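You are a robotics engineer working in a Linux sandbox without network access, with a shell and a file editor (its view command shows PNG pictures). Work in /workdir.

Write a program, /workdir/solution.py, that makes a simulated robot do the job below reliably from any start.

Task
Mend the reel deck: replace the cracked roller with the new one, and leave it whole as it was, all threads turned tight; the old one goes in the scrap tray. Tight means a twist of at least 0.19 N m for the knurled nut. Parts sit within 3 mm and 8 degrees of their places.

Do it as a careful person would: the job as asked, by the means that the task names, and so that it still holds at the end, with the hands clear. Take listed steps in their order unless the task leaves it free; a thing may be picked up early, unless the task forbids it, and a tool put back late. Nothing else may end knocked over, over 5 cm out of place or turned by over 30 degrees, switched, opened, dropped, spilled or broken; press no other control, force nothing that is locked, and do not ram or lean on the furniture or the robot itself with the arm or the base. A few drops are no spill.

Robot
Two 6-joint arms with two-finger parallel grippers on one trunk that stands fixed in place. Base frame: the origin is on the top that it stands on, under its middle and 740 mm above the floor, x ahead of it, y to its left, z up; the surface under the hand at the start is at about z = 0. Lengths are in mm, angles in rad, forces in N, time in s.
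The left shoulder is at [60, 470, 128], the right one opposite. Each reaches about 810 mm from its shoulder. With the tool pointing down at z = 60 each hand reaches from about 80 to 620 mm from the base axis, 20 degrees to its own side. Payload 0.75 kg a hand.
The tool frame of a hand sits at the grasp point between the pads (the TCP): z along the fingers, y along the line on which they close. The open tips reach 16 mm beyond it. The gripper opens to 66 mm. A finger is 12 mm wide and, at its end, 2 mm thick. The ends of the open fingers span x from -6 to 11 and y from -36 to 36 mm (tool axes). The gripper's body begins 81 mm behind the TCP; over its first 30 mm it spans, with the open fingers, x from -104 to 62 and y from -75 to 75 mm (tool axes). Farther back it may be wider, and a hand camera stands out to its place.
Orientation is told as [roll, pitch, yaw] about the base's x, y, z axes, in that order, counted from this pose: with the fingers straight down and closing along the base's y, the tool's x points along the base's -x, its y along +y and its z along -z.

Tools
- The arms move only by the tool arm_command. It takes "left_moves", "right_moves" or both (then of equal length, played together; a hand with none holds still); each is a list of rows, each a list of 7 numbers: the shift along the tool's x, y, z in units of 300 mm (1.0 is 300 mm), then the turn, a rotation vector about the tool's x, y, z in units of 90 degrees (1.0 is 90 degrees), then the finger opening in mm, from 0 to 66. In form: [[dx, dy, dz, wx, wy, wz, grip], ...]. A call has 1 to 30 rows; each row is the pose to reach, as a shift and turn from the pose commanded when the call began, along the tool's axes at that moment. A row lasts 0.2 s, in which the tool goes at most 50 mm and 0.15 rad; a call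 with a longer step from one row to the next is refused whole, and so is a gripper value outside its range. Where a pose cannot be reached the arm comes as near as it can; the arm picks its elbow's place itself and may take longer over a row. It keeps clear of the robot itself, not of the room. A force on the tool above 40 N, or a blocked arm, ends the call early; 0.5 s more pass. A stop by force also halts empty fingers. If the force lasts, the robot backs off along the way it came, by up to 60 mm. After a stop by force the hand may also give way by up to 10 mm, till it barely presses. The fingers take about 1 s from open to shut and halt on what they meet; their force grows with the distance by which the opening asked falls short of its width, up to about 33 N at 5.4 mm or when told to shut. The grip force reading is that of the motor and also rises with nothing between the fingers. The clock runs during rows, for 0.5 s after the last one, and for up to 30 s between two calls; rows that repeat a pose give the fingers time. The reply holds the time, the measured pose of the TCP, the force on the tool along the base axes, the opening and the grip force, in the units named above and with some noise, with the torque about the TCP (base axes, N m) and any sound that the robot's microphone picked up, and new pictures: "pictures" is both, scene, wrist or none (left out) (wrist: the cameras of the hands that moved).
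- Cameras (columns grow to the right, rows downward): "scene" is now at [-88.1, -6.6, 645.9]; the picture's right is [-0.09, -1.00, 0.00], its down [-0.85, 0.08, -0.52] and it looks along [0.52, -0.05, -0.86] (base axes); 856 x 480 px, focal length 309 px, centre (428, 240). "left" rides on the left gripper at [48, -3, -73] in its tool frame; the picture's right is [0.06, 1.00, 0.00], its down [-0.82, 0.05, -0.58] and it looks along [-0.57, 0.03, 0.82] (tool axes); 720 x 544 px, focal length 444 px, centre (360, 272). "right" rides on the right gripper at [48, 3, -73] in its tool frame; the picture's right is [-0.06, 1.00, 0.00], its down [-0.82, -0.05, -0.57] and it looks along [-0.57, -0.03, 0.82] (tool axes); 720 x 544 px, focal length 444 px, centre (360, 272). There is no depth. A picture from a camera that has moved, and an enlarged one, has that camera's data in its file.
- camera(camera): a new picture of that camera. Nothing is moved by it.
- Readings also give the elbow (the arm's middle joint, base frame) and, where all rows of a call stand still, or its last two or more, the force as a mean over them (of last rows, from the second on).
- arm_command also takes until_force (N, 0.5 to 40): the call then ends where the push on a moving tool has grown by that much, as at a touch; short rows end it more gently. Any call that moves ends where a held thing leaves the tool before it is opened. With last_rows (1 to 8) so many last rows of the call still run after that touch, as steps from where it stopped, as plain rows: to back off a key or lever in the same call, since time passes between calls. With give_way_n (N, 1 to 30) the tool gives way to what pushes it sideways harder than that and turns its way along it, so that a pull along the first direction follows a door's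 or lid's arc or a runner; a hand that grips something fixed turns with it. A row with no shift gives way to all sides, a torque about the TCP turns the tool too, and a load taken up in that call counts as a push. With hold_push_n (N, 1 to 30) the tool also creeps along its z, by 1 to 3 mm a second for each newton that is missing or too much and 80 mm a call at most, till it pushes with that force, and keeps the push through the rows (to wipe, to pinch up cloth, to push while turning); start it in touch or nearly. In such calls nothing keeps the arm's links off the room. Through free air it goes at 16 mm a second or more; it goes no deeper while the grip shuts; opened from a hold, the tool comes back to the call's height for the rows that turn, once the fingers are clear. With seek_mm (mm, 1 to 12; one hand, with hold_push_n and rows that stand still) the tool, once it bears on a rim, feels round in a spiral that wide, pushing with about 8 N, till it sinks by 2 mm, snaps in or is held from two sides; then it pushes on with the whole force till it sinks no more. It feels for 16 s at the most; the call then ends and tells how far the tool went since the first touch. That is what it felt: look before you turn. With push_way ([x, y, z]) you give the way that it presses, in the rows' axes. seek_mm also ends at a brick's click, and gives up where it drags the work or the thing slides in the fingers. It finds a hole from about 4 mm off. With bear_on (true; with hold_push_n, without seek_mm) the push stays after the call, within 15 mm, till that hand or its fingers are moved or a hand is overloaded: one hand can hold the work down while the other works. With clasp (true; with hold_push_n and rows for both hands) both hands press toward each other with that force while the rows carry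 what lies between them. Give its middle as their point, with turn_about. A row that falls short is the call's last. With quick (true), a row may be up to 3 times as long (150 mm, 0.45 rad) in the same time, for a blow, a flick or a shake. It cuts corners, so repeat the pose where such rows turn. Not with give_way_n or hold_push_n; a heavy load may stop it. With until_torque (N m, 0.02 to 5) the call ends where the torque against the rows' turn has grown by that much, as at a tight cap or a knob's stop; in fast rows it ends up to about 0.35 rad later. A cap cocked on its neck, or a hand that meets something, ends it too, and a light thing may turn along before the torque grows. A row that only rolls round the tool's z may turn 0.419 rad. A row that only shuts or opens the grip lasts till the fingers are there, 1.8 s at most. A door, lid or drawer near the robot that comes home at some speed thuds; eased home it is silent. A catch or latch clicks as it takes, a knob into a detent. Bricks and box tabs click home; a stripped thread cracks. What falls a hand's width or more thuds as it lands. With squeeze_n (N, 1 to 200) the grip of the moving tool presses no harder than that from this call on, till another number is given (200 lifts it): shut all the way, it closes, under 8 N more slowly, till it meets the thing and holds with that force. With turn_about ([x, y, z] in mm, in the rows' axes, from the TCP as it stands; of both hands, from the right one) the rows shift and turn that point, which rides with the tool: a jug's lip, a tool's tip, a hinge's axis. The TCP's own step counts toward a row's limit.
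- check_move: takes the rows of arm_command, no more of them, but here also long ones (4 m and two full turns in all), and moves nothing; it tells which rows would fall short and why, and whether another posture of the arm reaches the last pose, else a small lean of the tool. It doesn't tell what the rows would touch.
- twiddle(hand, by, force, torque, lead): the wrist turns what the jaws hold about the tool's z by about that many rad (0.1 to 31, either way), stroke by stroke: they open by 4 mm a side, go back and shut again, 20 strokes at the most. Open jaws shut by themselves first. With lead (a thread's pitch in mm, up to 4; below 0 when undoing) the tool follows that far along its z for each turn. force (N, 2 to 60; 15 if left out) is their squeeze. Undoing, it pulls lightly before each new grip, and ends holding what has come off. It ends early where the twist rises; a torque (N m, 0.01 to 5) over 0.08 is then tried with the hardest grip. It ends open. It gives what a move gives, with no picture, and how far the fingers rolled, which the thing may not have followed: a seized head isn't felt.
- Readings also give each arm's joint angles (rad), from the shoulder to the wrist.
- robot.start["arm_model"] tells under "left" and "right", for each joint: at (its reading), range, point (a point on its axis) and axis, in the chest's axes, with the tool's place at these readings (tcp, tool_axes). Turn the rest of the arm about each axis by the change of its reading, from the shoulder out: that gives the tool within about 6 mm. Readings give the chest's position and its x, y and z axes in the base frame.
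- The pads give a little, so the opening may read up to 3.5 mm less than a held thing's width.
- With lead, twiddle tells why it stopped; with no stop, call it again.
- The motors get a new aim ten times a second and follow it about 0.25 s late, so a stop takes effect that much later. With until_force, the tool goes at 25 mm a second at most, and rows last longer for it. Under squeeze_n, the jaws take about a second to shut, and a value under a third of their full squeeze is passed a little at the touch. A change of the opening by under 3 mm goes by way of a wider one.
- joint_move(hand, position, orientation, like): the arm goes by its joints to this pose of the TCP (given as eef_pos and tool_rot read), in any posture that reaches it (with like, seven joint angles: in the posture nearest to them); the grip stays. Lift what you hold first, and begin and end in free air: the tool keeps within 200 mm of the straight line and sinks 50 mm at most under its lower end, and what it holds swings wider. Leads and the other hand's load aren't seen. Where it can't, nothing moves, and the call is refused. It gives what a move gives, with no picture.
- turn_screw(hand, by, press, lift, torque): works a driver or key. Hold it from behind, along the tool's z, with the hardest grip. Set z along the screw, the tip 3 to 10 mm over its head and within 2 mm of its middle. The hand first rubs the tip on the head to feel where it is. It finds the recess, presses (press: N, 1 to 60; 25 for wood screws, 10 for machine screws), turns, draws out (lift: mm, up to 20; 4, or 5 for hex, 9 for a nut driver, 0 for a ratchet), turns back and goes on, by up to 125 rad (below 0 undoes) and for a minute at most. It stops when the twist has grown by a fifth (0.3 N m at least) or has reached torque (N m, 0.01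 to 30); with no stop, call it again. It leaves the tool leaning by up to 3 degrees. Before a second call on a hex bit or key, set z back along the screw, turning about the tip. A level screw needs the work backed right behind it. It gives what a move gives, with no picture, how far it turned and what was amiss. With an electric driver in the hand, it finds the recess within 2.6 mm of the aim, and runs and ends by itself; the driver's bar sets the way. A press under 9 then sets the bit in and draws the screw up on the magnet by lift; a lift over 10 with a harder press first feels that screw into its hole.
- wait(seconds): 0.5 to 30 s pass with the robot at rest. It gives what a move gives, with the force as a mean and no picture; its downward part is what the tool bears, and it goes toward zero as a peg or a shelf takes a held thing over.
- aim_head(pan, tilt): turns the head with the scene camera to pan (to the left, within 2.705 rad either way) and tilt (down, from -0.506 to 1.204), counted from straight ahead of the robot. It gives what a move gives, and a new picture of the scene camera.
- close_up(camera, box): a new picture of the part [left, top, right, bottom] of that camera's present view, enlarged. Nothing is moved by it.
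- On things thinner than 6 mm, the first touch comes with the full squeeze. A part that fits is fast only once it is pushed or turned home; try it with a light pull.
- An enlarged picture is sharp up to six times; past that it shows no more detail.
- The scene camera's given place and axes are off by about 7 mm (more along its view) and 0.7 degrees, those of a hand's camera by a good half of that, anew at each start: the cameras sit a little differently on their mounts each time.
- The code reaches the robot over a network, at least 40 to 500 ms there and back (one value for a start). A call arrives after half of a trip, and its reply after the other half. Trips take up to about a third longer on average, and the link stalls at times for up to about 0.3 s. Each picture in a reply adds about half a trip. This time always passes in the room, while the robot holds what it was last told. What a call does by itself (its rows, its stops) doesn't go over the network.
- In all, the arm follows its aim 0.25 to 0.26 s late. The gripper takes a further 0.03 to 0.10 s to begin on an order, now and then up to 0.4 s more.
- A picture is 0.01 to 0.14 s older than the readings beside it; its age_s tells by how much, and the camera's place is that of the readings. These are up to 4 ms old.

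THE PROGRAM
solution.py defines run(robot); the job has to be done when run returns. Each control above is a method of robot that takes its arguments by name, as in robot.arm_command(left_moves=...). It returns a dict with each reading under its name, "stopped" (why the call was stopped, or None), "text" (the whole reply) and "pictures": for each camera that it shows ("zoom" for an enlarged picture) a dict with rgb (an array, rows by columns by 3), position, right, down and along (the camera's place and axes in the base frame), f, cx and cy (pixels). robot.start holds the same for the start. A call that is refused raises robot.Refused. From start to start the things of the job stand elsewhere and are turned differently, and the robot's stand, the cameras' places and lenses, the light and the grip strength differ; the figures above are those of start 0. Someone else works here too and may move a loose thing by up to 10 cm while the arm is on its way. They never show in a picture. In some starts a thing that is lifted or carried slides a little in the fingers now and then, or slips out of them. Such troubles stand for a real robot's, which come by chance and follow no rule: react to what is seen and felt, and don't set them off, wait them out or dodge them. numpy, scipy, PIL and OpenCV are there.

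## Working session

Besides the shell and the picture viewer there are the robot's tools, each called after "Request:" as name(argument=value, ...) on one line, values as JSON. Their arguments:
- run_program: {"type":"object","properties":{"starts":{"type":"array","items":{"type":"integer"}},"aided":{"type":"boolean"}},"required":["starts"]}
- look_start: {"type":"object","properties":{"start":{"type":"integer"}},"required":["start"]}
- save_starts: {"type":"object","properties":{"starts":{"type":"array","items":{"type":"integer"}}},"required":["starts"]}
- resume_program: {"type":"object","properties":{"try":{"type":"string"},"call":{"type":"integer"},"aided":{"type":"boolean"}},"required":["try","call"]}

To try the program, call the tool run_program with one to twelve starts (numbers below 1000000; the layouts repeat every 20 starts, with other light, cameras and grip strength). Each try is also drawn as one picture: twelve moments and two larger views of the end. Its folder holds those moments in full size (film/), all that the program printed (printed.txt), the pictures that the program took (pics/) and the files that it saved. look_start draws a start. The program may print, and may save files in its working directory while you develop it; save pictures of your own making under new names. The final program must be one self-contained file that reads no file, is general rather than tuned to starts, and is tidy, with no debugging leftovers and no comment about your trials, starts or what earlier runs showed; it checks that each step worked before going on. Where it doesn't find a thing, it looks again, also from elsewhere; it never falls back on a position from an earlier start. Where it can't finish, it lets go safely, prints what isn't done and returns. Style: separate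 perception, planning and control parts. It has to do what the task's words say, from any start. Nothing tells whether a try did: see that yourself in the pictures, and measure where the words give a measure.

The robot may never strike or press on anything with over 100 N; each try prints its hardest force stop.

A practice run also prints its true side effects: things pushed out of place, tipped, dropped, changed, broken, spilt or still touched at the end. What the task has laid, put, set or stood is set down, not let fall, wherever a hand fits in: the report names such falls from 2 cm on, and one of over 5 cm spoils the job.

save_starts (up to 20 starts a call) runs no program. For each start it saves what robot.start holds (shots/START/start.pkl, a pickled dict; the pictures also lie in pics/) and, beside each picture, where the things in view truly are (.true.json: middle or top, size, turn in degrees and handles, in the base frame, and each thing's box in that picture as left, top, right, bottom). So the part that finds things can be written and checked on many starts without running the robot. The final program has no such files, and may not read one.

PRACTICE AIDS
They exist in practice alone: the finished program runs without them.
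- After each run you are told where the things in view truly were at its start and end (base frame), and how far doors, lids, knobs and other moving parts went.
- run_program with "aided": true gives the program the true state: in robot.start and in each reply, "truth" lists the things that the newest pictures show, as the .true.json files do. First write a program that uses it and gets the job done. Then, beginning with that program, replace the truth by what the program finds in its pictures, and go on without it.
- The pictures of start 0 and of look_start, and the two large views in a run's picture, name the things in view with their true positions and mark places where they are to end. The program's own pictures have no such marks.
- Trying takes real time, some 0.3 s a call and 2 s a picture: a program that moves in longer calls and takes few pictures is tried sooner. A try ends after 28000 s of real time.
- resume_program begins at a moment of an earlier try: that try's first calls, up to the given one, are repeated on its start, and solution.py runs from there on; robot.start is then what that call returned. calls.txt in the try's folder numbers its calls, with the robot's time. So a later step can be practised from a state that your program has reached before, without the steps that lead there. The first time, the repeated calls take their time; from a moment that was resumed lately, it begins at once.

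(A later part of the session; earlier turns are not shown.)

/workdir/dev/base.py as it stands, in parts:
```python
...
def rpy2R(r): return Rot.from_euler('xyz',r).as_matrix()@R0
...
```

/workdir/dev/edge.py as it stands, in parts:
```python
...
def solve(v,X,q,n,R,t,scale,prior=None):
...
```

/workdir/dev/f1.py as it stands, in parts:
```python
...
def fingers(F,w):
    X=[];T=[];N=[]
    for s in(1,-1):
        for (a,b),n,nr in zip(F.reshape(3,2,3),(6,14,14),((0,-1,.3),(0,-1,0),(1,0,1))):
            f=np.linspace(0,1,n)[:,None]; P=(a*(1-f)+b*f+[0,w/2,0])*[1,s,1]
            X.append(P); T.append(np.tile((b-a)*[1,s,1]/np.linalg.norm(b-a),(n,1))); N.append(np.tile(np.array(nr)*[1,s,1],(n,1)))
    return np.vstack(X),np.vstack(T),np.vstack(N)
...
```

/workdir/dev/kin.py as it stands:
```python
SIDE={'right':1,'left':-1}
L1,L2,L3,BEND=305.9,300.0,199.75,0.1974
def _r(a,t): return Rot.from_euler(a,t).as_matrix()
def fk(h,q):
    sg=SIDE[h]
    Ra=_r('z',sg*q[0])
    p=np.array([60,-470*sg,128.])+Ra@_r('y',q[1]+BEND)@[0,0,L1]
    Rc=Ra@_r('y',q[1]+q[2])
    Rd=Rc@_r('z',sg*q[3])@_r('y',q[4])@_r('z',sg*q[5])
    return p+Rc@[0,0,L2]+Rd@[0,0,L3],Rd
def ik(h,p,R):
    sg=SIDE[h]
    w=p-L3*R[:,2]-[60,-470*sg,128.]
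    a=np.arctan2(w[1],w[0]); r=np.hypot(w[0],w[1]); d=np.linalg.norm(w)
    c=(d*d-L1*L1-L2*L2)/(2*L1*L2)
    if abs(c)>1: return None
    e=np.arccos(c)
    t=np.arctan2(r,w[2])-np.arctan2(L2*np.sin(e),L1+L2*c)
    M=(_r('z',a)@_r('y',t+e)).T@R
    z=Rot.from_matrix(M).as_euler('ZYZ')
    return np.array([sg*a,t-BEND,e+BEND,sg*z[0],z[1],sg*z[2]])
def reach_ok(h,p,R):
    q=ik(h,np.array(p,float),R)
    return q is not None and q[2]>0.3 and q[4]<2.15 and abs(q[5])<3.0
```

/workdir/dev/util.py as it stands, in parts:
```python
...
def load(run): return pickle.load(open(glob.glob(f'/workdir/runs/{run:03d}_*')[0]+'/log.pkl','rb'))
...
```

```bash
cd /workdir && cat > dev/j2.py <<'EOF'
exec(open('/workdir/dev/util.py').read())
L=load(5)
def jac(h,q,back):
    p,R=fk(h,q); p=p-back*R[:,2]; J=np.zeros((6,6))
    for j in range(6):
        d=q.copy(); d[j]+=1e-5; p2,R2=fk(h,d); p2=p2-back*R2[:,2]; J[:,j]=np.r_[(p2-p)/1000,Rot.from_matrix(R2@R.T).as_rotvec()]/1e-5
    return J
for back in (0,100,199.75):
  rows=[]
  for l in L:
    if l[1]!='arm_command': continue
    r=l[4]; h='right' if 'right_moves' in l[3] else 'left'
    qc=ik(h,*l[5][h]); qr=np.delete(r[h+'_joint angles'],2); J=jac(h,qr,back)
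    tau=J.T@np.r_[r[h+'_ft_force'],r[h+'_moment']]
    p,R=fk(h,qr); rad=np.hypot(p[0]-60,p[1]+470*SIDE[h])
    rows.append(np.r_[tau,qr-qc,rad])
  rows=np.array(rows)
  for j in range(6):
    A=np.c_[rows[:,j],np.ones(len(rows))]
    if j==1: A=np.c_[A,rows[:,12]/500]
    c,*_=np.linalg.lstsq(A,rows[:,6+j]*1000,rcond=None); print(back,j,c,'resid %.1f of %.1f'%(np.std(A@c-rows[:,6+j]*1000),np.std(rows[:,6+j]*1000)),np.percentile(rows[:,j],[2,98]))
for l in L[32:52]:
    r=l[4]; h='right'; qc=ik(h,*l[5][h]); qr=np.delete(r[h+'_joint angles'],2)
    print(l[2],np.round((qr-qc)*1000),r[h+'_ft_force'],r[h+'_moment'])
EOF
python3 dev/j2.py
```

```text
0 0 [ 1.788 -0.869] resid 1.6 of 1.7 [-0.635  0.575]
0 1 [ -0.346  52.821 -31.9  ] resid 8.2 of 8.4 [-1.639  2.214]
0 2 [0.973 4.214] resid 2.6 of 3.4 [-4.184  4.342]
0 3 [5.486 0.239] resid 2.2 of 2.3 [-0.28  0.24]
0 4 [0.128 0.571] resid 2.9 of 3.0 [-2.991  3.106]
0 5 [29.954 -1.044] resid 2.8 of 3.0 [-0.068  0.054]
100 0 [ 1.747 -0.864] resid 1.6 of 1.7 [-0.637  0.577]
100 1 [  9.155  30.313 -10.904] resid 5.8 of 8.4 [-0.841  1.843]
100 2 [1.466 4.128] resid 2.6 of 3.4 [-2.633  2.919]
100 3 [8.373 0.285] resid 2.2 of 2.3 [-0.161  0.141]
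100 4 [0.6   0.647] resid 2.9 of 3.0 [-1.389  1.432]
100 5 [29.954 -1.044] resid 2.8 of 3.0 [-0.068  0.054]
199.75 0 [ 1.664 -0.857] resid 1.6 of 1.7 [-0.638  0.53 ]
199.75 1 [ 7.639  6.712 13.978] resid 3.0 of 8.4 [-1.43  2.84]
199.75 2 [2.621 3.858] resid 2.7 of 3.4 [-1.337  1.529]
199.75 3 [4.709 0.291] resid 2.3 of 2.3 [-0.102  0.106]
199.75 4 [5.074 0.562] resid 2.7 of 3.0 [-0.33  0.34]
199.75 5 [29.954 -1.044] resid 2.8 of 3.0 [-0.068  0.054]
j1 [-2. 31.  2.  2. -0. -0.] [0.4, 0.3, -3.6] [0.26, -0.17, -0.03]
j1 [-2. 28.  2.  2. -0. -0.] [6.7, 9.2, 4.6] [-0.19, 0.22, -0.05]
j1 [-2. 25.  4.  2. -1. -2.] [7.2, 8.9, 3.9] [-0.2, 0.2, -0.05]
j1 [-2. 22.  4. -2. -3. -2.] [3.2, 3.0, 0.8] [0.07, 0.02, 0.03]
j1 [-2. 19.  4. -2. -3. -2.] [-0.6, -1.2, -0.3] [0.09, -0.08, 0.06]
j1 [-2. 22.  4. -2.  2. -2.] [-5.1, -6.3, -4.4] [0.19, -0.23, 0.05]
j1 [-2. 25.  4. -2.  2. -2.] [1.9, 3.2, 1.4] [-0.23, 0.17, 0.0]
j1 [-2. 28.  4. -2.  2. -0.] [2.3, 1.8, 0.1] [-0.06, 0.05, 0.01]
j1 [-2. 29.  4. -2.  2. -0.] [-3.6, -4.8, -5.0] [0.26, -0.15, 0.03]
j1 [-2. 32.  4.  0. -1. -0.] [6.7, 11.0, 3.2] [-0.29, 0.12, -0.02]
j1 [-2. 35.  4.  0. -1. -0.] [3.3, 5.3, -1.3] [0.15, -0.18, -0.03]
j1 [-2. 38.  4.  0. -0. -0.] [4.0, 4.6, -1.4] [0.15, -0.22, 0.07]
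j1 [-0. 41.  4. -2.  2. -0.] [4.9, 6.4, -0.5] [-0.01, 0.07, 0.06]
j1 [-0. 39.  4. -2. -0. -0.] [8.5, 10.6, 1.2] [-0.28, 0.2, 0.01]
j1 [-0. 38.  4. -2. -0. -0.] [9.9, 12.7, 2.9] [-0.15, 0.08, -0.03]
j1 [-0. 32.  4.  0. -0. -0.] [3.4, 6.5, 0.6] [-0.23, 0.03, -0.02]
j1 [-0. 26.  4.  0. -0. -0.] [3.4, 4.6, 1.8] [-0.05, 0.13, 0.02]
j1 [-0. 23.  4.  0. -1. -0.] [5.7, 8.0, 3.2] [-0.21, 0.21, 0.0]
j2 [-0. 21.  2.  0.  2. -0.] [-1.2, -0.9, -1.7] [0.13, -0.19, -0.02]
j2 [-0. 21.  0.  0.  2. -0.] [6.8, 9.5, 3.0] [-0.24, 0.08, 0.0]
```

```bash
mkdir -p /workdir/src && cd /workdir/src && cat > a_geom.py <<'EOF'
"""Replace the cracked pinch roller of the reel deck.

Lengths are in mm, angles in rad. Poses are 4 x 4 matrices in the base frame.
The file has four parts: geometry, perception, planning and control.
"""
import cv2
import numpy as np
from scipy.spatial.transform import Rotation


class Trouble(Exception):
    """A step could not be done."""


# ---------------------------------------------------------------- geometry

TOOL_DOWN = np.diag([-1.0, 1.0, -1.0])
SIDE = {"right": 1, "left": -1}
UPPER_ARM, FOREARM, WRIST, ELBOW_BEND = 305.9, 300.0, 199.75, 0.1974
TIP = 16.0


def turn(axis, angle):
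    c, s = np.cos(angle), np.sin(angle)
    i, j = {"x": (1, 2), "y": (2, 0), "z": (0, 1)}[axis]
    m = np.eye(3)
    m[i, i], m[i, j], m[j, i], m[j, j] = c, -s, s, c
    return m


def from_rotvec(vector):
    return Rotation.from_rotvec(vector).as_matrix()


def to_rotvec(matrix):
    return Rotation.from_matrix(matrix).as_rotvec()


def pose(position=(0, 0, 0), axes=None):
    m = np.eye(4)
    m[:3, 3] = position
    if axes is not None:
        m[:3, :3] = axes
    return m


def inverse(p):
    return pose(-p[:3, :3].T @ p[:3, 3], p[:3, :3].T)


def apply(p, points):
    return np.asarray(points, float) @ p[:3, :3].T + p[:3, 3]


def shifted(p, shift):
    return pose(p[:3, 3] + shift, p[:3, :3])


def raised(p, height):
    return shifted(p, (0, 0, height))


def upright(position, yaw=0.0):
    return pose(position, turn("z", yaw))


def pointing_down(position, yaw=0.0):
    return pose(position, turn("z", yaw) @ TOOL_DOWN)


def yaw_of(p):
    return float(np.arctan2(-p[0, 1], p[1, 1]))


def lean_of(p):
    return float(np.arccos(min(1.0, abs(p[2, 2]))))


def wrapped(angle, period=2 * np.pi):
    return (angle + period / 2) % period - period / 2


def between(a, b, share):
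    axes = from_rotvec(share * to_rotvec(b[:3, :3] @ a[:3, :3].T)) @ a[:3, :3]
    return pose(a[:3, 3] + share * (b[:3, 3] - a[:3, 3]), axes)


def gap(a, b):
    """Distance and angle between two poses."""
    return (float(np.linalg.norm(a[:3, 3] - b[:3, 3])),
            float(np.linalg.norm(to_rotvec(a[:3, :3].T @ b[:3, :3]))))


def shoulder(side):
    return np.array([60.0, -470.0 * SIDE[side], 128.0])


def tool_pose(side, q):
    s = SIDE[side]
    heading = turn("z", s * q[0])
    fore = heading @ turn("y", q[1] + q[2])
    axes = fore @ turn("z", s * q[3]) @ turn("y", q[4]) @ turn("z", s * q[5])
    upper = heading @ turn("y", q[1] + ELBOW_BEND)
    return pose(shoulder(side) + UPPER_ARM * upper[:, 2] + FOREARM * fore[:, 2] + WRIST * axes[:, 2], axes)


def joint_angles(side, tool):
    """Elbow-up joint angles for a tool pose; a pose too far away gives the stretched arm."""
    s = SIDE[side]
    w = tool[:3, 3] - WRIST * tool[:3, 2] - shoulder(side)
    heading = np.arctan2(w[1], w[0])
    elbow = np.arccos(np.clip((w @ w - UPPER_ARM ** 2 - FOREARM ** 2) / (2 * UPPER_ARM * FOREARM), -1, 1))
    upper = np.arctan2(np.hypot(w[0], w[1]), w[2]) - np.arctan2(
        FOREARM * np.sin(elbow), UPPER_ARM + FOREARM * np.cos(elbow))
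    rest = (turn("z", heading) @ turn("y", upper + elbow)).T @ tool[:3, :3]
    a, b, c = Rotation.from_matrix(rest).as_euler("ZYZ")
    return np.array([s * heading, upper - ELBOW_BEND, elbow + ELBOW_BEND, s * a, b, s * c])


def reachable(side, tool):
    q = joint_angles(side, tool)
    return q[2] > 0.42 and q[4] < 2.1 and abs(q[5]) < 2.9 and q[1] > -1.2

EOF
cat > b_vision.py <<'EOF'

# -------------------------------------------------------------- perception

DARK, TEAL, WOOD, LINE, RING, BRASS, RED, ANY = range(8)


class View:
    """A picture with the pose that its camera is believed to have."""

    def __init__(self, picture, camera=None):
        self.rgb = picture["rgb"]
        self.f = picture["f"]
        self.centre = np.array([picture["cx"], picture["cy"]]) - 0.5
        u, _, v = np.linalg.svd(np.c_[picture["right"], picture["down"], picture["along"]])
        self.told = pose(picture["position"], u @ v)
        self.camera = self.told if camera is None else camera
        smooth = cv2.GaussianBlur(self.rgb.astype(np.float32), (0, 0), 0.8)
        log = np.log(smooth + 12)
        self.light = smooth.mean(2)
        self.shade = log.mean(2)
        self.green = log[..., 1] - log[..., 0]
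        self.warm = log[..., 0] - log[..., 2]
        self.hidden = np.zeros(self.light.shape, np.uint8)

    def project(self, points):
        c = apply(inverse(self.camera), points)
        return self.centre + self.f * c[..., :2] / np.maximum(c[..., 2:], 1.0)

    def on_plane(self, pixels, height):
        """Where the rays through these pixels meet a level plane."""
        flat = (np.asarray(pixels, float) - self.centre) / self.f
        rays = np.concatenate([flat, np.ones(flat.shape[:-1] + (1,))], -1) @ self.camera[:3, :3].T
        return self.camera[:3, 3] + rays * (height - self.camera[2, 3]) / np.minimum(rays[..., 2:], -1e-3)

    def shows(self, points, margin=4):
        uv = self.project(points)
        h, w = self.light.shape
        inside = (uv >= margin).all(-1) & (uv[..., 0] < w - 1 - margin) & (uv[..., 1] < h - 1 - margin)
        u, v = np.moveaxis(np.clip(np.round(uv), 0, (w - 1, h - 1)).astype(int), -1, 0)
        return inside & (self.hidden[v, u] == 0) & (apply(inverse(self.camera), points)[..., 2] > 20)

    def hide(self, points):
        """Mark the hull of these points as covered by something nearer."""
        uv = np.clip(np.round(self.project(points)), -5000, 5000).astype(np.int32)
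        cv2.fillConvexPoly(self.hidden, cv2.convexHull(uv), 1)


class Outline:
    """Points on the edges of a thing, in its own frame.

    Each row holds a point, the edge's direction, the outward normal, the kind
    of contrast, and the depth of the wall under it. A wall that faces the
    camera shows its foot as the silhouette, one that faces away its top.
    """

    def __init__(self, *parts):
        self.rows = np.vstack([p.rows if isinstance(p, Outline) else p for p in parts])
        self.kind = self.rows[:, 9].astype(int)

    def seen_from(self, view, place):
        point, along, normal = self.rows[:, :3].copy(), self.rows[:, 3:6], self.rows[:, 6:9]
        eye = apply(inverse(place), view.camera[:3, 3])
        point[:, 2] -= self.rows[:, 10] * (((eye - point) * normal).sum(1) > 0)
        return apply(place, point), along @ place[:3, :3].T, normal @ place[:3, :3].T


def line_edge(a, b, count, normal, kind, wall=0.0):
    a, b = np.array(a, float), np.array(b, float)
    rest = np.r_[(b - a) / np.linalg.norm(b - a), normal, kind, wall]
    return np.c_[np.linspace(a, b, count), np.tile(rest, (count, 1))]


def round_edge(centre, radius, count, kind, wall=0.0):
    angle = np.arange(count) * 2 * np.pi / count
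    normal = np.c_[np.cos(angle), np.sin(angle), 0 * angle]
    along = np.c_[-np.sin(angle), np.cos(angle), 0 * angle]
    return np.c_[centre + radius * normal, along, normal, np.tile([kind, wall], (count, 1))]


def box_edges(x0, x1, y0, y1, z, spacing, kind, wall=0.0, corner=2.5):
    nx, ny = (max(3, round(d / spacing)) for d in (x1 - x0, y1 - y0))
    return np.vstack(
        [line_edge((x, y0 + corner, z), (x, y1 - corner, z), ny, (s, 0, 0), kind, wall) for x, s in ((x0, -1), (x1, 1))]
        + [line_edge((x0 + corner, y, z), (x1 - corner, y, z), nx, (0, s, 0), kind, wall) for y, s in ((y0, -1), (y1, 1))])


def image_normals(view, points, along, normals):
    uv = view.project(points)
    tangent = view.project(points + 0.2 * along) - uv
    n = np.c_[tangent[:, 1], -tangent[:, 0]]
    n /= np.linalg.norm(n, axis=1, keepdims=True) + 1e-9
    return uv, n * np.sign(((view.project(points + 0.2 * normals) - uv) * n).sum(1, keepdims=True))


def find_edges(view, outline, place, reach):
    """Search across each edge point for the expected contrast, up to `reach` pixels away."""
    points, along, normals = outline.seen_from(view, place)
    uv, n = image_normals(view, points, along, normals)
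    steps = np.arange(-reach - 2, reach + 2.01, 0.5)
    profiles = 0
    for aside in (-1.5, 0, 1.5):
        at = ((uv + aside * n[:, ::-1] * (-1, 1))[:, None] + steps[:, None] * n[:, None]).astype(np.float32)
        profiles += np.array([cv2.remap(c, at[..., 0], at[..., 1], cv2.INTER_LINEAR, borderMode=cv2.BORDER_REPLICATE)
                              for c in (view.light, view.shade, view.green, view.warm)]) / 3
    light, shade, green, warm = profiles[:, :, 6:-2] - profiles[:, :, 2:-6]
    light = light / (profiles[0].max(1, keepdims=True) + 12)
    valley = (profiles[1, :, :-8] + profiles[1, :, 8:]) / 2 - profiles[1, :, 4:-4]
    score = np.choose(outline.kind[:, None], [
        1.5 * light, -1.5 * green, -warm, 1.5 * valley, -1.5 * valley, -warm, green,
        np.sqrt(shade ** 2 + green ** 2 + warm ** 2)])
    best = np.clip(score.argmax(1), 1, score.shape[1] - 2)
    a, b, c = (score[np.arange(len(best)), best + k] for k in (-1, 0, 1))
    offset = steps[4:-4][best] + 0.5 * np.clip((a - c) / (2 * np.minimum(a - 2 * b + c, -1e-6)), -1, 1)
    shown = view.shows(points)
    return points, uv + offset[:, None] * n, n, shown & (b > 0.12) & (b >= a) & (b >= c), shown


class Fit:
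    """The pose of a thing, with how many of its edge points were found and how many are in view."""

    def __init__(self, place, found=0, shown=0):
        self.place, self.found, self.shown = place, found, shown

    def good(self, count, share):
        return self.found >= count and self.found >= share * self.shown


def align(view, outline, guess, spread, pivot=None, start=None, reaches=(10, 6, 4, 3, 3), slack=1.2):
    """Fit the pose of an outline to a picture.

    `spread` tells how far it may be from `guess`: three turns about `pivot`, then three shifts.
    """
    pivot = apply(inverse(guess), guess[:3, 3] if pivot is None else pivot)
    weight = np.asarray(spread, float) ** -2
    place = guess if start is None else start
    axes, eye = view.camera[:3, :3], view.camera[:3, 3]
    for reach in reaches:
        points, pixels, n, ok, shown = find_edges(view, outline, place, reach)
        local, pixels, n = apply(inverse(place), points[ok]), pixels[ok], n[ok]
        for _ in range(6):
            points, middle = apply(place, local), apply(place, pivot)
            c = (points - eye) @ axes
            miss = ((view.centre + view.f * c[:, :2] / c[:, 2:] - pixels) * n).sum(1)
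            slope = view.f / c[:, 2:] * np.c_[n, -(n * c[:, :2]).sum(1) / c[:, 2]] @ axes.T
            jacobian = np.c_[np.cross(points - middle, slope), slope]
            trust = (1 + (miss / max(slack, reach / 2.5)) ** 2) ** -2
            back = np.r_[to_rotvec(guess[:3, :3] @ place[:3, :3].T), apply(guess, pivot) - middle]
            step = np.linalg.solve(jacobian.T @ (jacobian * trust[:, None]) + np.diag(weight),
                                   weight * back - jacobian.T @ (trust * miss))
            place = pose(middle + step[3:], from_rotvec(step[:3])) @ pose(-middle) @ place
    return Fit(place, int((np.abs(miss) < slack).sum()), int(shown.sum()))


def rough_poses(view, outline, guess, span=72, keep=4):
    """Likely poses when the guess may be many pixels off: slide, turn and scale the outline over the picture."""
    shrink, pad = 4, 60
    fields = {}
    for kind, channel in ((DARK, view.shade), (TEAL, -view.green), (WOOD, -view.warm)):
        small = cv2.resize(channel, None, fx=1 / shrink, fy=1 / shrink, interpolation=cv2.INTER_AREA)
        g = np.stack(np.gradient(cv2.GaussianBlur(small, (0, 0), 0.9))[::-1], -1)
        g = g / (np.linalg.norm(g, axis=-1, keepdims=True) + 0.05) * (view.hidden[::shrink, ::shrink, None] == 0)
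        fields[kind] = np.pad(g, ((pad, pad), (pad, pad), (0, 0)))
    s = span // shrink
    distance = np.linalg.norm(guess[:3, 3] - view.camera[:3, 3])
    found = []
    for roll in np.linspace(-0.12, 0.12, 7):
        for nearer in np.linspace(-0.06, 0.06, 5):
            place = view.camera @ upright((0, 0, nearer * distance), roll) @ inverse(view.camera) @ guess
            uv, normals = image_normals(view, *outline.seen_from(view, place))
            votes = np.zeros((2 * s + 1, 2 * s + 1))
            for (u, v), n, kind in zip(np.round((uv + 0.5) / shrink - 0.5).astype(int) + pad, normals, outline.kind):
                if kind in fields and s <= u < fields[kind].shape[1] - s and s <= v < fields[kind].shape[0] - s:
                    votes += np.maximum(fields[kind][v - s:v + s + 1, u - s:u + s + 1] @ n, 0) ** 2
            dv, du = (np.array(np.unravel_index(votes.argmax(), votes.shape)) - s) * shrink / view.f
            slide = view.camera @ pose(axes=from_rotvec((-dv, du, 0))) @ inverse(view.camera)
            found.append((votes.max(), slide @ place))
    return [place for _, place in sorted(found, key=lambda f: -f[0])[:keep]]


def finger_outline(opening):
    edges = (((5, 0, 16.2), (-3, -0.1, 15.9), 6, (0, -1, 0.3)),
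             ((-3.73, 0.55, 10), (-21.19, 5.44, -38), 14, (0, -1, 0)),
             ((8.75, 2.81, 14), (14.47, 14.85, -14), 14, (1, 0, 1)))
    out = np.array([0, opening / 2, 0])
    return Outline(*[line_edge((a + out) * (1, s, 1), (b + out) * (1, s, 1), count, np.multiply(n, (1, s, 1)), DARK)
                     for s in (1, -1) for a, b, count, n in edges])


def hide_fingers(view, tool, opening):
    hull = np.array([(7, -1, 17), (-7.5, -1, 17), (10, 3, 17), (-26, 5, -48), (18, 18, -17), (24, 4, -25),
                     (24, 75, -36), (-26, 75, -48), (-10, 75, -70), (-20, 7, -70)], float)
    for s in (1, -1):
        view.hide(apply(tool, (hull + (0, opening / 2, 0)) * (1, s, 1)))


def find_mount(picture, told_mount, opening):
    """The pose of a hand's camera in its tool frame, from the silhouettes of the fingers."""
    view = View(picture, np.eye(4))
    outline, guess = finger_outline(opening), inverse(told_mount)
    points, along, normals = outline.seen_from(view, guess)
    n = image_normals(view, points, along, normals)[1]
    g = np.stack(np.gradient(cv2.GaussianBlur(view.shade, (0, 0), 3))[::-1], -1)
    g /= np.linalg.norm(g, axis=-1, keepdims=True) + 0.03
    grid = np.mgrid[-9:9.1:1, -9:9.1:1, -20:20.1:2].reshape(3, -1).T
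    uv = np.round(view.project(points + grid[:, None])).astype(int)
    votes = (g[uv[..., 1].clip(0, g.shape[0] - 1), uv[..., 0].clip(0, g.shape[1] - 1)] * n).sum(-1).clip(0).sum(1)
    fit = align(view, outline, guess, (0.015, 0.015, 0.015, 8, 8, 18), pivot=np.zeros(3),
                start=shifted(guess, grid[votes.argmax()]), reaches=(8, 5, 3, 3))
    return Fit(inverse(fit.place), fit.found, fit.shown)

EOF
cat > c_things.py <<'EOF'

# The deck's frame lies under its middle, with x toward the reels. Each part's frame lies in its foot.
PLATE = 62.6
STUDS = {"left": np.array([-42.0, 75.0, 93.0]), "right": np.array([-42.0, -75.0, 93.0])}
COVER_SEAT = np.array([-42.0, 0.0, 90.0])
NUT_RADIUS, NUT_HEIGHT = 13.0, 23.0
ROLLER_RADIUS, ROLLER_HEIGHT = 15.0, 18.0

DECK = Outline(
    box_edges(81.0, 101.5, -17.5, 17.5, PLATE, 4.4, DARK),
    box_edges(-108.2, -81.1, -112.6, -55.6, PLATE, 4.4, LINE),
    *[round_edge((60.4, s * 70.25, 67.5), 29.9, 32, DARK, 3.7) for s in (1, -1)],
    *[round_edge((60.4, s * 70.25, 69.0), 23.0, 24, RING) for s in (1, -1)],
    *[line_edge((-105, s * 125.5, 62.1), (105, s * 125.5, 62.1), 24, (0, -s, 0), WOOD) for s in (1, -1)],
    *[line_edge((x, y - 7, 67.7), (x, y + 7, 67.7), 4, (s, 0, 0), DARK, 3.5)
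      for y in np.arange(5) * 25 - 4.85 for x, s in ((-105.0, -1), (-87.6, 1))],
    *[line_edge((-101, y, 67.7), (-91, y, 67.7), 4, (0, s, 0), DARK, 3.5) for y, s in ((-15.85, -1), (106.15, 1))])
COVER = Outline(
    line_edge((28, -88, 3), (28, 88, 3), 24, (1, 0, 0), TEAL, 2.8),
    *[line_edge((-25, s * 92, 3), (25, s * 92, 3), 10, (0, s, 0), TEAL, 2.8) for s in (1, -1)],
    *[line_edge((-28, s * 67, 3), (-28, s * 89, 3), 5, (-1, 0, 0), TEAL, 2.8) for s in (1, -1)])
CLOSED_DECK = Outline(DECK, COVER.rows + np.r_[COVER_SEAT, np.zeros(8)])


def blobs(mask, least):
    count, labels, stats, _ = cv2.connectedComponentsWithStats(mask.astype(np.uint8))
    return [np.argwhere(labels == k)[:, ::-1] for k in range(1, count) if stats[k, cv2.CC_STAT_AREA] >= least]


def footprints(view, mask, height, least=30):
    """For each patch on the bench: its pose (y along the long side), width and length at this height."""
    found = []
    for pixels in blobs(mask, least):
        points = view.on_plane(pixels, height)[:, :2]
        (x, y), (width, length), degrees = cv2.minAreaRect(points.astype(np.float32))
        if width > length:
            width, length, degrees = length, width, degrees + 90
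        if 60 < x < 620 and abs(y) < 620:
            found.append((upright((x, y, height), wrapped(np.radians(degrees), np.pi)), width, length))
    return found


def teal_patches(view):
    return footprints(view, view.green - np.median(view.green) > 0.3, 95.0)


def rough_deck(view):
    for place, width, length in teal_patches(view):
        if 40 < width < 90 and 150 < length < 220:
            return upright(apply(place, (-COVER_SEAT[0], 0, -95.0)), yaw_of(place))
    return None


def fit_deck(view, outline, guess, spread, pivot, wide):
    starts = rough_poses(view, outline, guess) if wide else [guess]
    return max((align(view, outline, guess, spread, pivot, start) for start in starts), key=lambda f: f.found)

EOF
cd .. && cat > dev/t1.py <<'EOF'
exec(open('/workdir/dev/util.py').read())
for f in ('a_geom','b_vision','c_things'): exec(open(f'/workdir/src/{f}.py').read())
F,NOM,mounts=pickle.load(open('dev/fing2.pkl','rb'))
import time
for i in range(20):
    st=pickle.load(open(f'shots/{i}/start.pkl','rb')); out=[]
    for k,h in enumerate(('left','right')):
        tool=pose(st[h+'_eef_pos'],rpy2R(st[h+'_tool_rot'])); v=View(st['pictures'][h])
        m=find_mount(st['pictures'][h],inverse(tool)@v.told,66); R,t=mounts[2*i+k]
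        out.append((m.found,np.round(inverse(m.place)[:3,3]-inverse(pose(t,R))[:3,3],1).tolist(),round(np.degrees(gap(m.place,pose(t,R))[1]),2)))
    v=View(st['pictures']['scene']); g=rough_deck(v)
    T=[t for t in json.load(open(f'shots/{i}/pics/000_scene.true.json'))['things'] if t['name']=='portable reel deck'][0]['centre']
    t0=time.time()
    f=align(v,CLOSED_DECK,g,(0.02,0.02,0.1,15,15,10),reaches=(6,4,3,2,2))
    print(i,out,np.round(g[:2,3]-T[:2]),f.found,f.shown,np.round(f.place[:3,3]-[T[0],T[1],0],1),np.round(np.degrees(to_rotvec(f.place[:3,:3])),1))
EOF
python3 dev/t1.py
```

```text
0 [(59, [-0.0, -0.0, 0.0], np.float64(0.02)), (61, [-0.0, -0.0, 0.0], np.float64(0.05))] [-13.  -7.] 291 326 [-3.4 -8.3 -6. ] [-0.4  0.1 -0. ]
1 [(61, [-0.0, -0.0, 0.0], np.float64(0.01)), (62, [0.0, -0.0, 0.0], np.float64(0.02))] [ -4. -10.] 288 326 [ 1.  -9.3  1.3] [ 0.3  0.1 -0.5]
2 [(62, [-0.0, -0.0, 0.0], np.float64(0.01)), (64, [0.0, -0.0, 0.0], np.float64(0.02))] [4. 5.] 298 326 [6.5 5.  4.3] [ 0.2 -0.3  0.3]
3 [(58, [0.0, -0.0, 0.0], np.float64(0.02)), (63, [0.0, -0.0, 0.0], np.float64(0.01))] [-8. -3.] 290 326 [-4.4 -3.   2.5] [ 0.1  0.4 -0.2]
4 [(58, [-0.0, -0.0, 0.0], np.float64(0.01)), (64, [0.0, -0.0, 0.0], np.float64(0.02))] [-9. -5.] 295 326 [-3.1 -5.3 -2.9] [-0.2  0.7  0.1]
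5 [(65, [0.0, -0.0, 0.0], np.float64(0.02)), (61, [0.0, -0.0, 0.0], np.float64(0.01))] [-19.  12.] 307 326 [-12.   11.5  -5.4] [0.  0.5 0.5]
6 [(64, [0.0, -0.0, 0.0], np.float64(0.0)), (61, [-0.0, -0.0, 0.0], np.float64(0.01))] [5. 6.] 302 326 [10.9  5.4  0.7] [ 0.3 -0.6  0.4]
7 [(61, [0.0, -0.0, 0.0], np.float64(0.01)), (61, [0.0, -0.0, 0.0], np.float64(0.02))] [-2.  2.] 276 326 [ 9.3  1.8 -8.5] [ 0.3  0.  -0.1]
8 [(59, [-0.0, -0.0, 0.0], np.float64(0.01)), (61, [0.0, -0.0, 0.0], np.float64(0.01))] [-6. 20.] 291 326 [-1.2 19.9  2.3] [ 0.4 -0.3  1.3]
9 [(63, [-0.0, -0.0, 0.0], np.float64(0.02)), (62, [-0.0, -0.0, 0.0], np.float64(0.02))] [-2.  6.] 310 326 [ 5.9  6.2 -3.4] [ 0.5  0.1 -0. ]
10 [(58, [-0.0, -0.0, 0.0], np.float64(0.02)), (54, [0.0, -0.0, 0.0], np.float64(0.02))] [-4.  2.] 299 326 [ 4.6  2.  -7.7] [-0.2  0.6  0.6]
11 [(62, [-0.0, -0.0, 0.0], np.float64(0.01)), (65, [-0.0, -0.0, 0.0], np.float64(0.02))] [-8.  2.] 303 326 [-4.8  1.2  2.6] [ 0.2  0.2 -0.1]
12 [(63, [-0.0, -0.0, 0.0], np.float64(0.01)), (58, [0.0, -0.0, 0.0], np.float64(0.01))] [-21.  10.] 310 326 [-16.   10.5  -1.6] [ 0.4  0.2 -0.1]
13 [(57, [-0.0, -0.0, 0.0], np.float64(0.02)), (61, [-0.0, -0.0, 0.0], np.float64(0.01))] [6. 5.] 295 326 [19.8  5.1 -9.6] [ 0.7 -0.9 -0. ]
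14 [(62, [0.0, -0.0, 0.0], np.float64(0.02)), (56, [-0.0, -0.0, 0.0], np.float64(0.02))] [-9.  1.] 301 326 [ 0.2 -1.1 -9.1] [-0.4  0.4  0.1]
15 [(63, [-0.0, -0.0, 0.0], np.float64(0.02)), (65, [-0.0, -0.0, 0.0], np.float64(0.01))] [-12. -14.] 296 326 [ -7.7 -15.8   0.2] [-0.4  0.7  0.3]
16 [(64, [-0.0, -0.0, 0.0], np.float64(0.01)), (61, [0.0, -0.0, 0.0], np.float64(0.02))] [-5.  5.] 296 326 [ 5.5  6.4 -8.5] [ 0.9  0.  -0.2]
17 [(62, [0.0, -0.0, 0.0], np.float64(0.01)), (61, [0.0, -0.0, 0.0], np.float64(0.02))] [0. 7.] 288 326 [10.2  5.8 -5. ] [-0.  -0.2  0. ]
18 [(62, [-0.0, -0.0, 0.0], np.float64(0.02)), (65, [-0.0, -0.0, 0.0], np.float64(0.03))] [-15.  -5.] 290 326 [-3.8 -7.8 -8. ] [-0.1 -0.  -0.4]
19 [(63, [-0.0, -0.0, 0.0], np.float64(0.01)), (62, [0.0, -0.0, 0.0], np.float64(0.01))] [-3.  3.] 270 326 [ 8.9  1.9 -9.5] [-0.1  0.2  0.3]
```

```bash
cd /workdir/src && cat > e_hand.py <<'EOF'

# ----------------------------------------------------------------- control

class Link:
    """The robot, with its newest readings."""

    def __init__(self, robot):
        self.robot = robot
        self.readings = robot.start

    def call(self, name, **arguments):
        try:
            reply = getattr(self.robot, name)(**arguments)
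        except self.robot.Refused as refusal:
            raise Trouble(f"{name} was refused: {refusal}") from refusal
        if "left_eef_pos" in reply:
            self.readings = reply
        return reply


class Hand:
    """One arm. Takes true poses, and makes up for its reading error and its joints' friction."""

    SHOULDER_GIVE = 0.0076

    def __init__(self, link, side):
        self.link, self.side = link, side
        self.opening = 66.0
        self.mount = inverse(self.told()) @ View(link.readings["pictures"][side]).told
        self.error_shift, self.error_turn = np.zeros(3), np.eye(3)
        self.rest_rising = np.array([-2.0, 10.0, 0.0, -3.0, -3.0, -4.0]) / 1000
        self.rest_falling = np.array([2.0, 38.0, 8.0, 3.0, 3.0, 4.0]) / 1000
        self.lose_aim()

    def reading(self, name):
        return self.link.readings[f"{self.side}_{name}"]

    def told(self):
        return pose(self.reading("eef_pos"), Rotation.from_euler("xyz", self.reading("tool_rot")).as_matrix() @ TOOL_DOWN)

    def heading(self, tool):
        offset = tool[:3, 3] - shoulder(self.side)
        return turn("z", np.arctan2(offset[1], offset[0]))

    def error_at(self, tool):
        heading = self.heading(tool)
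        return heading @ self.error_turn @ heading.T

    def true(self):
        told = self.told()
        return pose(told[:3, 3] + self.error_shift, self.error_at(told) @ told[:3, :3])

    def as_told(self, tool):
        return pose(tool[:3, 3] - self.error_shift, self.error_at(tool).T @ tool[:3, :3])

    def correct(self, tool):
        """Take this as the true pose that goes with the present readings."""
        told = self.told()
        heading = self.heading(told)
        self.error_shift = tool[:3, 3] - told[:3, 3]
        self.error_turn = heading.T @ tool[:3, :3] @ told[:3, :3].T @ heading

    def reaches(self, tool):
        return reachable(self.side, self.as_told(tool))

    def lose_aim(self):
        """The robot has changed the commanded pose itself: estimate it from the motors' torque."""
        told = self.told()
        lever = (told[:3, 3] - WRIST * told[:3, 2] - shoulder(self.side)) / 1000
        torque = np.cross(lever, self.reading("ft_force")) @ self.heading(told)[:, 1]
        lag = (self.rest_rising + self.rest_falling) / 2
        lag[1] += self.SHOULDER_GIVE * (torque - 0.5)
        self.aim, self.aim_known = joint_angles(self.side, told) - lag, False

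    def renew_aim(self):
        """In free air, command the estimated aim outright, so that it is known again."""
        if not self.aim_known:
            aim = tool_pose(self.side, self.aim)
            self.link.call("joint_move", hand=self.side, position=aim[:3, 3].tolist(),
                           orientation=Rotation.from_matrix(aim[:3, :3] @ TOOL_DOWN).as_euler("xyz").tolist(),
                           like=list(self.reading("joint angles")))
            self.aim_known = True

    def send(self, aims, **options):
        start = inverse(tool_pose(self.side, self.aim))
        steps = [start @ tool_pose(self.side, aim) for aim in aims]
        rows = [[*(s[:3, 3] / 300).tolist(), *(to_rotvec(s[:3, :3]) / (np.pi / 2)).tolist(), float(self.opening)]
                for s in steps]
        reply = self.link.call("arm_command", **{f"{self.side}_moves": rows}, **options)
        self.aim = aims[-1]
        if reply["stopped"] or "out of reach" in reply["text"] or "hold_push_n" in options:
            self.lose_aim()
        return reply

    def move(self, target, step=22.0, free=True, **options):
        """Go straight to a true pose. Only a move through free air teaches about friction."""
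        here, goal = self.told(), self.as_told(target)
        distance, angle = gap(here, goal)
        count = int(np.clip(np.ceil(max(distance / step, angle / 0.09)), 1, 29))
        q, aim, way, aims = joint_angles(self.side, here), self.aim, np.zeros(6), []
        for k in range(count):
            wanted = joint_angles(self.side, between(here, goal, (k + 1) / count))
            moves = np.abs(wanted - q) > 0.0012
            way = np.where(moves, np.sign(wanted - q), way)
            q = np.where(moves, wanted, q)
            aim = np.where(moves, q - np.where(way > 0, self.rest_rising, self.rest_falling), aim)
            aims.append(aim)
        known = self.aim_known
        reply = self.send(aims + aims[-1:], **options)
        if free and known and self.aim_known:
            lag = joint_angles(self.side, self.told()) - self.aim
            self.rest_rising += 0.7 * (way > 0) * np.clip(lag - self.rest_rising, -0.012, 0.012)
            self.rest_falling += 0.7 * (way < 0) * np.clip(lag - self.rest_falling, -0.012, 0.012)
        return reply

    def settle(self, target, across=0.8, height=2.0, tries=5):
        """Move through free air, and correct until the readings agree."""
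        self.renew_aim()
        for _ in range(tries):
            if self.move(target)["stopped"]:
                raise Trouble(f"the {self.side} hand met something on its way")
            miss = self.true()[:3, 3] - target[:3, 3]
            if np.hypot(*miss[:2]) < across and abs(miss[2]) < height and gap(self.true(), target)[1] < 0.015:
                break

    def grip(self, opening, **options):
        self.opening = opening
        return self.send([self.aim], **options)

    def look(self):
        picture = self.link.call("camera", camera=self.side)["pictures"][self.side]
        view = View(picture, self.true() @ self.mount)
        hide_fingers(view, self.true(), self.reading("gripper_width"))
        return view

EOF
cat > ../dev/dbg.py <<'EOF'

import pickle
np.set_printoptions(linewidth=200,suppress=True,precision=2)
LOG=[]
KNOWN=('clock','left_','right_','chest','head pan','left joints','right joints')
_call=Link.call
def _logged(self,name,**kw):
    r=_call(self,name,**kw)
    LOG.append((len(LOG)+1,name,kw,{k:v for k,v in r.items() if k!='pictures'}))
    for l in r['text'].split('\n'):
        if l and not l.startswith(KNOWN) and 'f, cx and cy' not in l: print('    >>',len(LOG),name,l)
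    return r
Link.call=_logged
def show(h,tag=''):
    t=h.true(); print(len(LOG),tag,'t',h.link.readings['clock'],'true',t[:3,3],'rot',np.degrees(to_rotvec(t[:3,:3]@TOOL_DOWN@turn('z',-yaw_of(t))))[:2],'yaw %.0f'%np.degrees(yaw_of(t)),'F',h.reading('ft_force'),'M',h.reading('moment'),'w',h.reading('gripper_width'),h.reading('gripper_force'))
def truth(link,*names):
    for t in link.readings.get('truth',[]):
        if t['name'] in names: print('      T',t['name'],t.get('centre'),t.get('yaw'),t.get('tilt'),t.get('foot_top_z'),t.get('size'))
def save(): pickle.dump(LOG,open('log.pkl','wb'))
EOF
cat > ../dev/x.py <<'EOF'
def setup(robot,deckxy=(370,-30)):
    link=Link(robot); H={s:Hand(link,s) for s in SIDE}
    for s,h in H.items():
        h.mount=find_mount(robot.start['pictures'][s],h.mount,66).place
    return link,H,upright((*deckxy,0))
def locate(h,deck,outline,wide=False):
    v=h.look()
    f=fit_deck(v,outline,deck,(0.08,0.08,0.08,15,15,15) if wide else (0.01,0.01,0.01,3,3,3),h.true()[:3,3],wide)
    old=h.true(); h.correct(deck@inverse(f.place)@h.true())
    print('   locate',f.found,f.shown,h.true()[:3,3]-old[:3,3],np.degrees(to_rotvec(h.true()[:3,:3]@old[:3,:3].T)))
    return v
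EOF
cat > ../dev/e3.py <<'EOF'
def run(robot):
    link,H,deck=setup(robot)
    try:
        H['left'].settle(pointing_down((280,350,230)),5,5)
        h=H['right']; stud=apply(deck,STUDS['right'])
        h.settle(pointing_down(stud+(-20,0,100),0.6),3,3); show(h)
        locate(h,deck,CLOSED_DECK,True)
        h.grip(44)
        for dz in (50,50):
            h.settle(pointing_down(stud+(0,0,dz),0.6)); show(h)
            locate(h,deck,CLOSED_DECK)
        h.settle(pointing_down(stud+(0,0,23),0.6)); show(h)
        locate(h,deck,CLOSED_DECK); truth(link,'knurled nut')
        for k in range(6):
            r=link.call('twiddle',hand='right',by=-6.28,lead=-1.5,force=15); h.lose_aim(); show(h)
            locate(h,deck,CLOSED_DECK); show(h); truth(link,'knurled nut','portable reel deck')
            if h.reading('gripper_width')<28: break
    finally: save()
EOF
cat > ../dev/mk.sh <<'EOF'
#!/bin/bash
cd /workdir; cat src/[a-e]_*.py dev/dbg.py dev/x.py dev/$1.py > solution.py; python3 -c "import solution"
EOF
chmod +x ../dev/mk.sh; ../dev/mk.sh e3
```

```text
(no output)
```

Request:
run_program(starts=[0], aided=true)

```text
start 0: the program ran to its end; ended at 189 s after 22 calls; force stops 0; side effects: reel nut is still touched; picture: runs/006_start0/film.png
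truly, at the start (base frame, mm): new roller middle [395.0, -323.0, 20.0], turned -61.0 degrees; head cover middle [328.0, -30.0, 94.0], turned -90.0 degrees; knurled nut middle [328.0, 45.0, 104.0], turned -90.0 degrees; knurled nut middle [328.0, -105.0, 104.0], turned -90.0 degrees; scrap tray inside top [321.0, 264.0, 4.0], turned -70.0 degrees; portable reel deck middle [370.0, -30.0, 52.0], turned -90.0 degrees; scrap tray middle [321.0, 264.0, 15.0], turned -70.0 degrees; spares board middle [370.0, -383.0, 6.0], turned -96.0 degrees; reel deck leaflet middle [655.0, -11.0, 133.0], turned -91.0 degrees
truly, at the end (base frame, mm): new roller middle [395.0, -323.0, 20.0], turned -61.0 degrees; head cover middle [328.0, -30.0, 94.0], turned -90.0 degrees; knurled nut middle [328.0, 45.0, 104.0], turned -90.0 degrees; knurled nut middle [328.0, -105.0, 106.0], turned -27.0 degrees; scrap tray inside top [321.0, 264.0, 4.0], turned -70.0 degrees; portable reel deck middle [370.0, -30.0, 52.0], turned -90.0 degrees; scrap tray middle [321.0, 264.0, 15.0], turned -70.0 degrees; spares board middle [370.0, -383.0, 6.0], turned -96.0 degrees; reel deck leaflet middle [655.0, -11.0, 133.0], turned -91.0 degrees
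7, 0.8] M [0.21, -0.15, -0.02] w 43.9 0.0
    >> 14 camera taken
   locate 153 154 [0.15 0.02 0.05] [-0.01  0.01  0.01]
15  t 16.2 true [ 328.56 -105.18  117.58] rot [-0.01 -0.2 ] yaw 35 F [2.3, 1.6, 5.8] M [-0.19, 0.24, -0.03] w 43.9 0.1
    >> 16 camera taken
   locate 134 142 [-0.02  0.   -0.16] [0.08 0.05 0.02]
      T knurled nut [328.0, 45.0, 104.0] -90.0 0 [93.0, 116.0] [26.0, 26.0, 23.0]
      T knurled nut [328.0, -105.0, 104.0] -90.0 0 [93.0, 116.0] [26.0, 26.0, 23.0]
    >> 17 twiddle fingers rolled: -3.299
    >> 17 twiddle strokes: 5
17  t 92.8 true [ 328.25 -104.68  119.72] rot [-1.81  0.23] yaw -168 F [-3.3, -5.0, -2.0] M [0.14, -0.19, 0.01] w 65.8 0.0
    >> 18 camera taken
   locate 42 77 [0.75 0.43 0.24] [-0.51 -0.03  0.01]
18  t 92.8 true [ 329.   -104.25  119.97] rot [-2.32  0.2 ] yaw -168 F [-3.3, -5.0, -2.0] M [0.14, -0.19, 0.01] w 65.8 0.0
      T knurled nut [328.0, 45.0, 104.0] -90.0 0 [93.0, 116.0] [26.0, 26.0, 23.0]
      T knurled nut [328.0, -105.0, 105.0] 97.0 0 [94.0, 117.0] [26.0, 26.0, 23.0]
      T portable reel deck [370.0, -30.0, 52.0] -90.0 0 [0.0, 104.0] [270.0, 234.0, 104.0]
    >> 19 twiddle fingers rolled: -4.102
    >> 19 twiddle strokes: 5
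19  t 161.2 true [ 327.7  -105.05  119.37] rot [-3.11  0.24] yaw -138 F [-1.7, -1.2, -0.6] M [0.08, -0.13, -0.03] w 59.5 0.0
    >> 20 camera taken
   locate 40 75 [-0.28  0.07  0.24] [-0.03 -0.16 -0.06]
20  t 161.2 true [ 327.42 -104.98  119.6 ] rot [-3.13  0.08] yaw -138 F [-1.7, -1.2, -0.6] M [0.08, -0.13, -0.03] w 59.5 0.0
      T knurled nut [328.0, 45.0, 104.0] -90.0 0 [93.0, 116.0] [26.0, 26.0, 23.0]
      T knurled nut [328.0, -105.0, 106.0] -29.0 0 [94.0, 117.0] [26.0, 26.0, 23.0]
      T portable reel deck [370.0, -30.0, 52.0] -90.0 0 [0.0, 104.0] [270.0, 234.0, 104.0]
    >> 21 twiddle fingers rolled: -0.052
    >> 21 twiddle strokes: 3
    >> 21 twiddle stopped: the arm has no room for the strokes
21  t 189.0 true [ 327.12 -105.28  119.6 ] rot [-3.67 -0.33] yaw -129 F [4.8, 5.9, 3.4] M [-0.31, 0.1, -0.06] w 25.4 12.7
    >> 22 camera taken
   locate 28 45 [-0.18 -0.57  0.37] [ 0.48 -0.25  0.15]
22  t 189.0 true [ 326.94 -105.86  119.97] rot [-3.19 -0.58] yaw -129 F [4.8, 5.9, 3.4] M [-0.31, 0.1, -0.06] w 25.4 12.7
      T knurled nut [328.0, 45.0, 104.0] -90.0 0 [93.0, 116.0] [26.0, 26.0, 23.0]
      T knurled nut [328.0, -105.0, 106.0] -27.0 0 [94.0, 117.0] [26.0, 26.0, 23.0]
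      T portable reel deck [370.0, -30.0, 52.0] -90.0 0 [0.0, 104.0] [270.0, 234.0, 104.0]
```

```bash
cd /workdir && head -20 runs/006_start0/printed.txt | cut -c1-200; python3 -c "
exec(open('dev/util.py').read())
for l in load(6): print(l[0],l[1],l[3]['clock'],l[3]['right_joint angles'],l[3]['right_gripper_width'])
" | tail -9
```

```text
4  t 7.1 true [ 308.3 -107.5  193.3] rot [-0.19 -0.13] yaw 34 F [-6.9, -11.8, -3.6] M [-0.27, 0.12, -0.04] w 66.0 0.0
    >> 5 camera taken
   locate 223 227 [ 2.6  -4.01  0.87] [-1.56  0.57  2.79]
11  t 13.8 true [ 328.3  -104.71  143.37] rot [0.15 0.  ] yaw 34 F [1.3, 4.0, 4.8] M [-0.2, 0.07, -0.04] w 43.9 0.1
    >> 12 camera taken
   locate 150 153 [-0.08 -0.1  -0.44] [-0.08 -0.1   0.06]
13  t 14.9 true [ 327.62 -105.6   142.53] rot [-0.11  0.06] yaw 34 F [-1.3, -1.7, 0.8] M [0.21, -0.15, -0.02] w 43.9 0.0
    >> 14 camera taken
   locate 153 154 [0.15 0.02 0.05] [-0.01  0.01  0.01]
15  t 16.2 true [ 328.56 -105.18  117.58] rot [-0.01 -0.2 ] yaw 35 F [2.3, 1.6, 5.8] M [-0.19, 0.24, -0.03] w 43.9 0.1
    >> 16 camera taken
   locate 134 142 [-0.02  0.   -0.16] [0.08 0.05 0.02]
      T knurled nut [328.0, 45.0, 104.0] -90.0 0 [93.0, 116.0] [26.0, 26.0, 23.0]
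      T knurled nut [328.0, -105.0, 104.0] -90.0 0 [93.0, 116.0] [26.0, 26.0, 23.0]
    >> 17 twiddle fingers rolled: -3.299
    >> 17 twiddle strokes: 5
17  t 92.8 true [ 328.25 -104.68  119.72] rot [-1.81  0.23] yaw -168 F [-3.3, -5.0, -2.0] M [0.14, -0.19, 0.01] w 65.8 0.0
    >> 18 camera taken
   locate 42 77 [0.75 0.43 0.24] [-0.51 -0.03  0.01]
18  t 92.8 true [ 329.   -104.25  119.97] rot [-2.32  0.2 ] yaw -168 F [-3.3, -5.0, -2.0] M [0.14, -0.19, 0.01] w 65.8 0.0
1 joint_move 0.9 [0.871, 0.115, 0.0, 1.299, 0.002, 1.744, 0.871] 66.0
2 arm_command 4.1 [0.871, 0.115, 0.0, 1.299, 0.002, 1.744, 0.871] 66.0
3 joint_move 4.9 [0.871, 0.115, 0.0, 1.297, 0.002, 1.744, 0.871] 66.0
4 arm_command 7.1 [0.972, 0.279, 0.0, 1.314, -0.002, 1.55, 0.375] 66.0Traceback (most recent call last):
  File "<string>", line 3, in <module>
    for l in load(6): print(l[0],l[1],l[3]['clock'],l[3]['right_joint angles'],l[3]['right_gripper_width'])
                                      ~~~~^^^^^^^^^
KeyError: 'clock'
```

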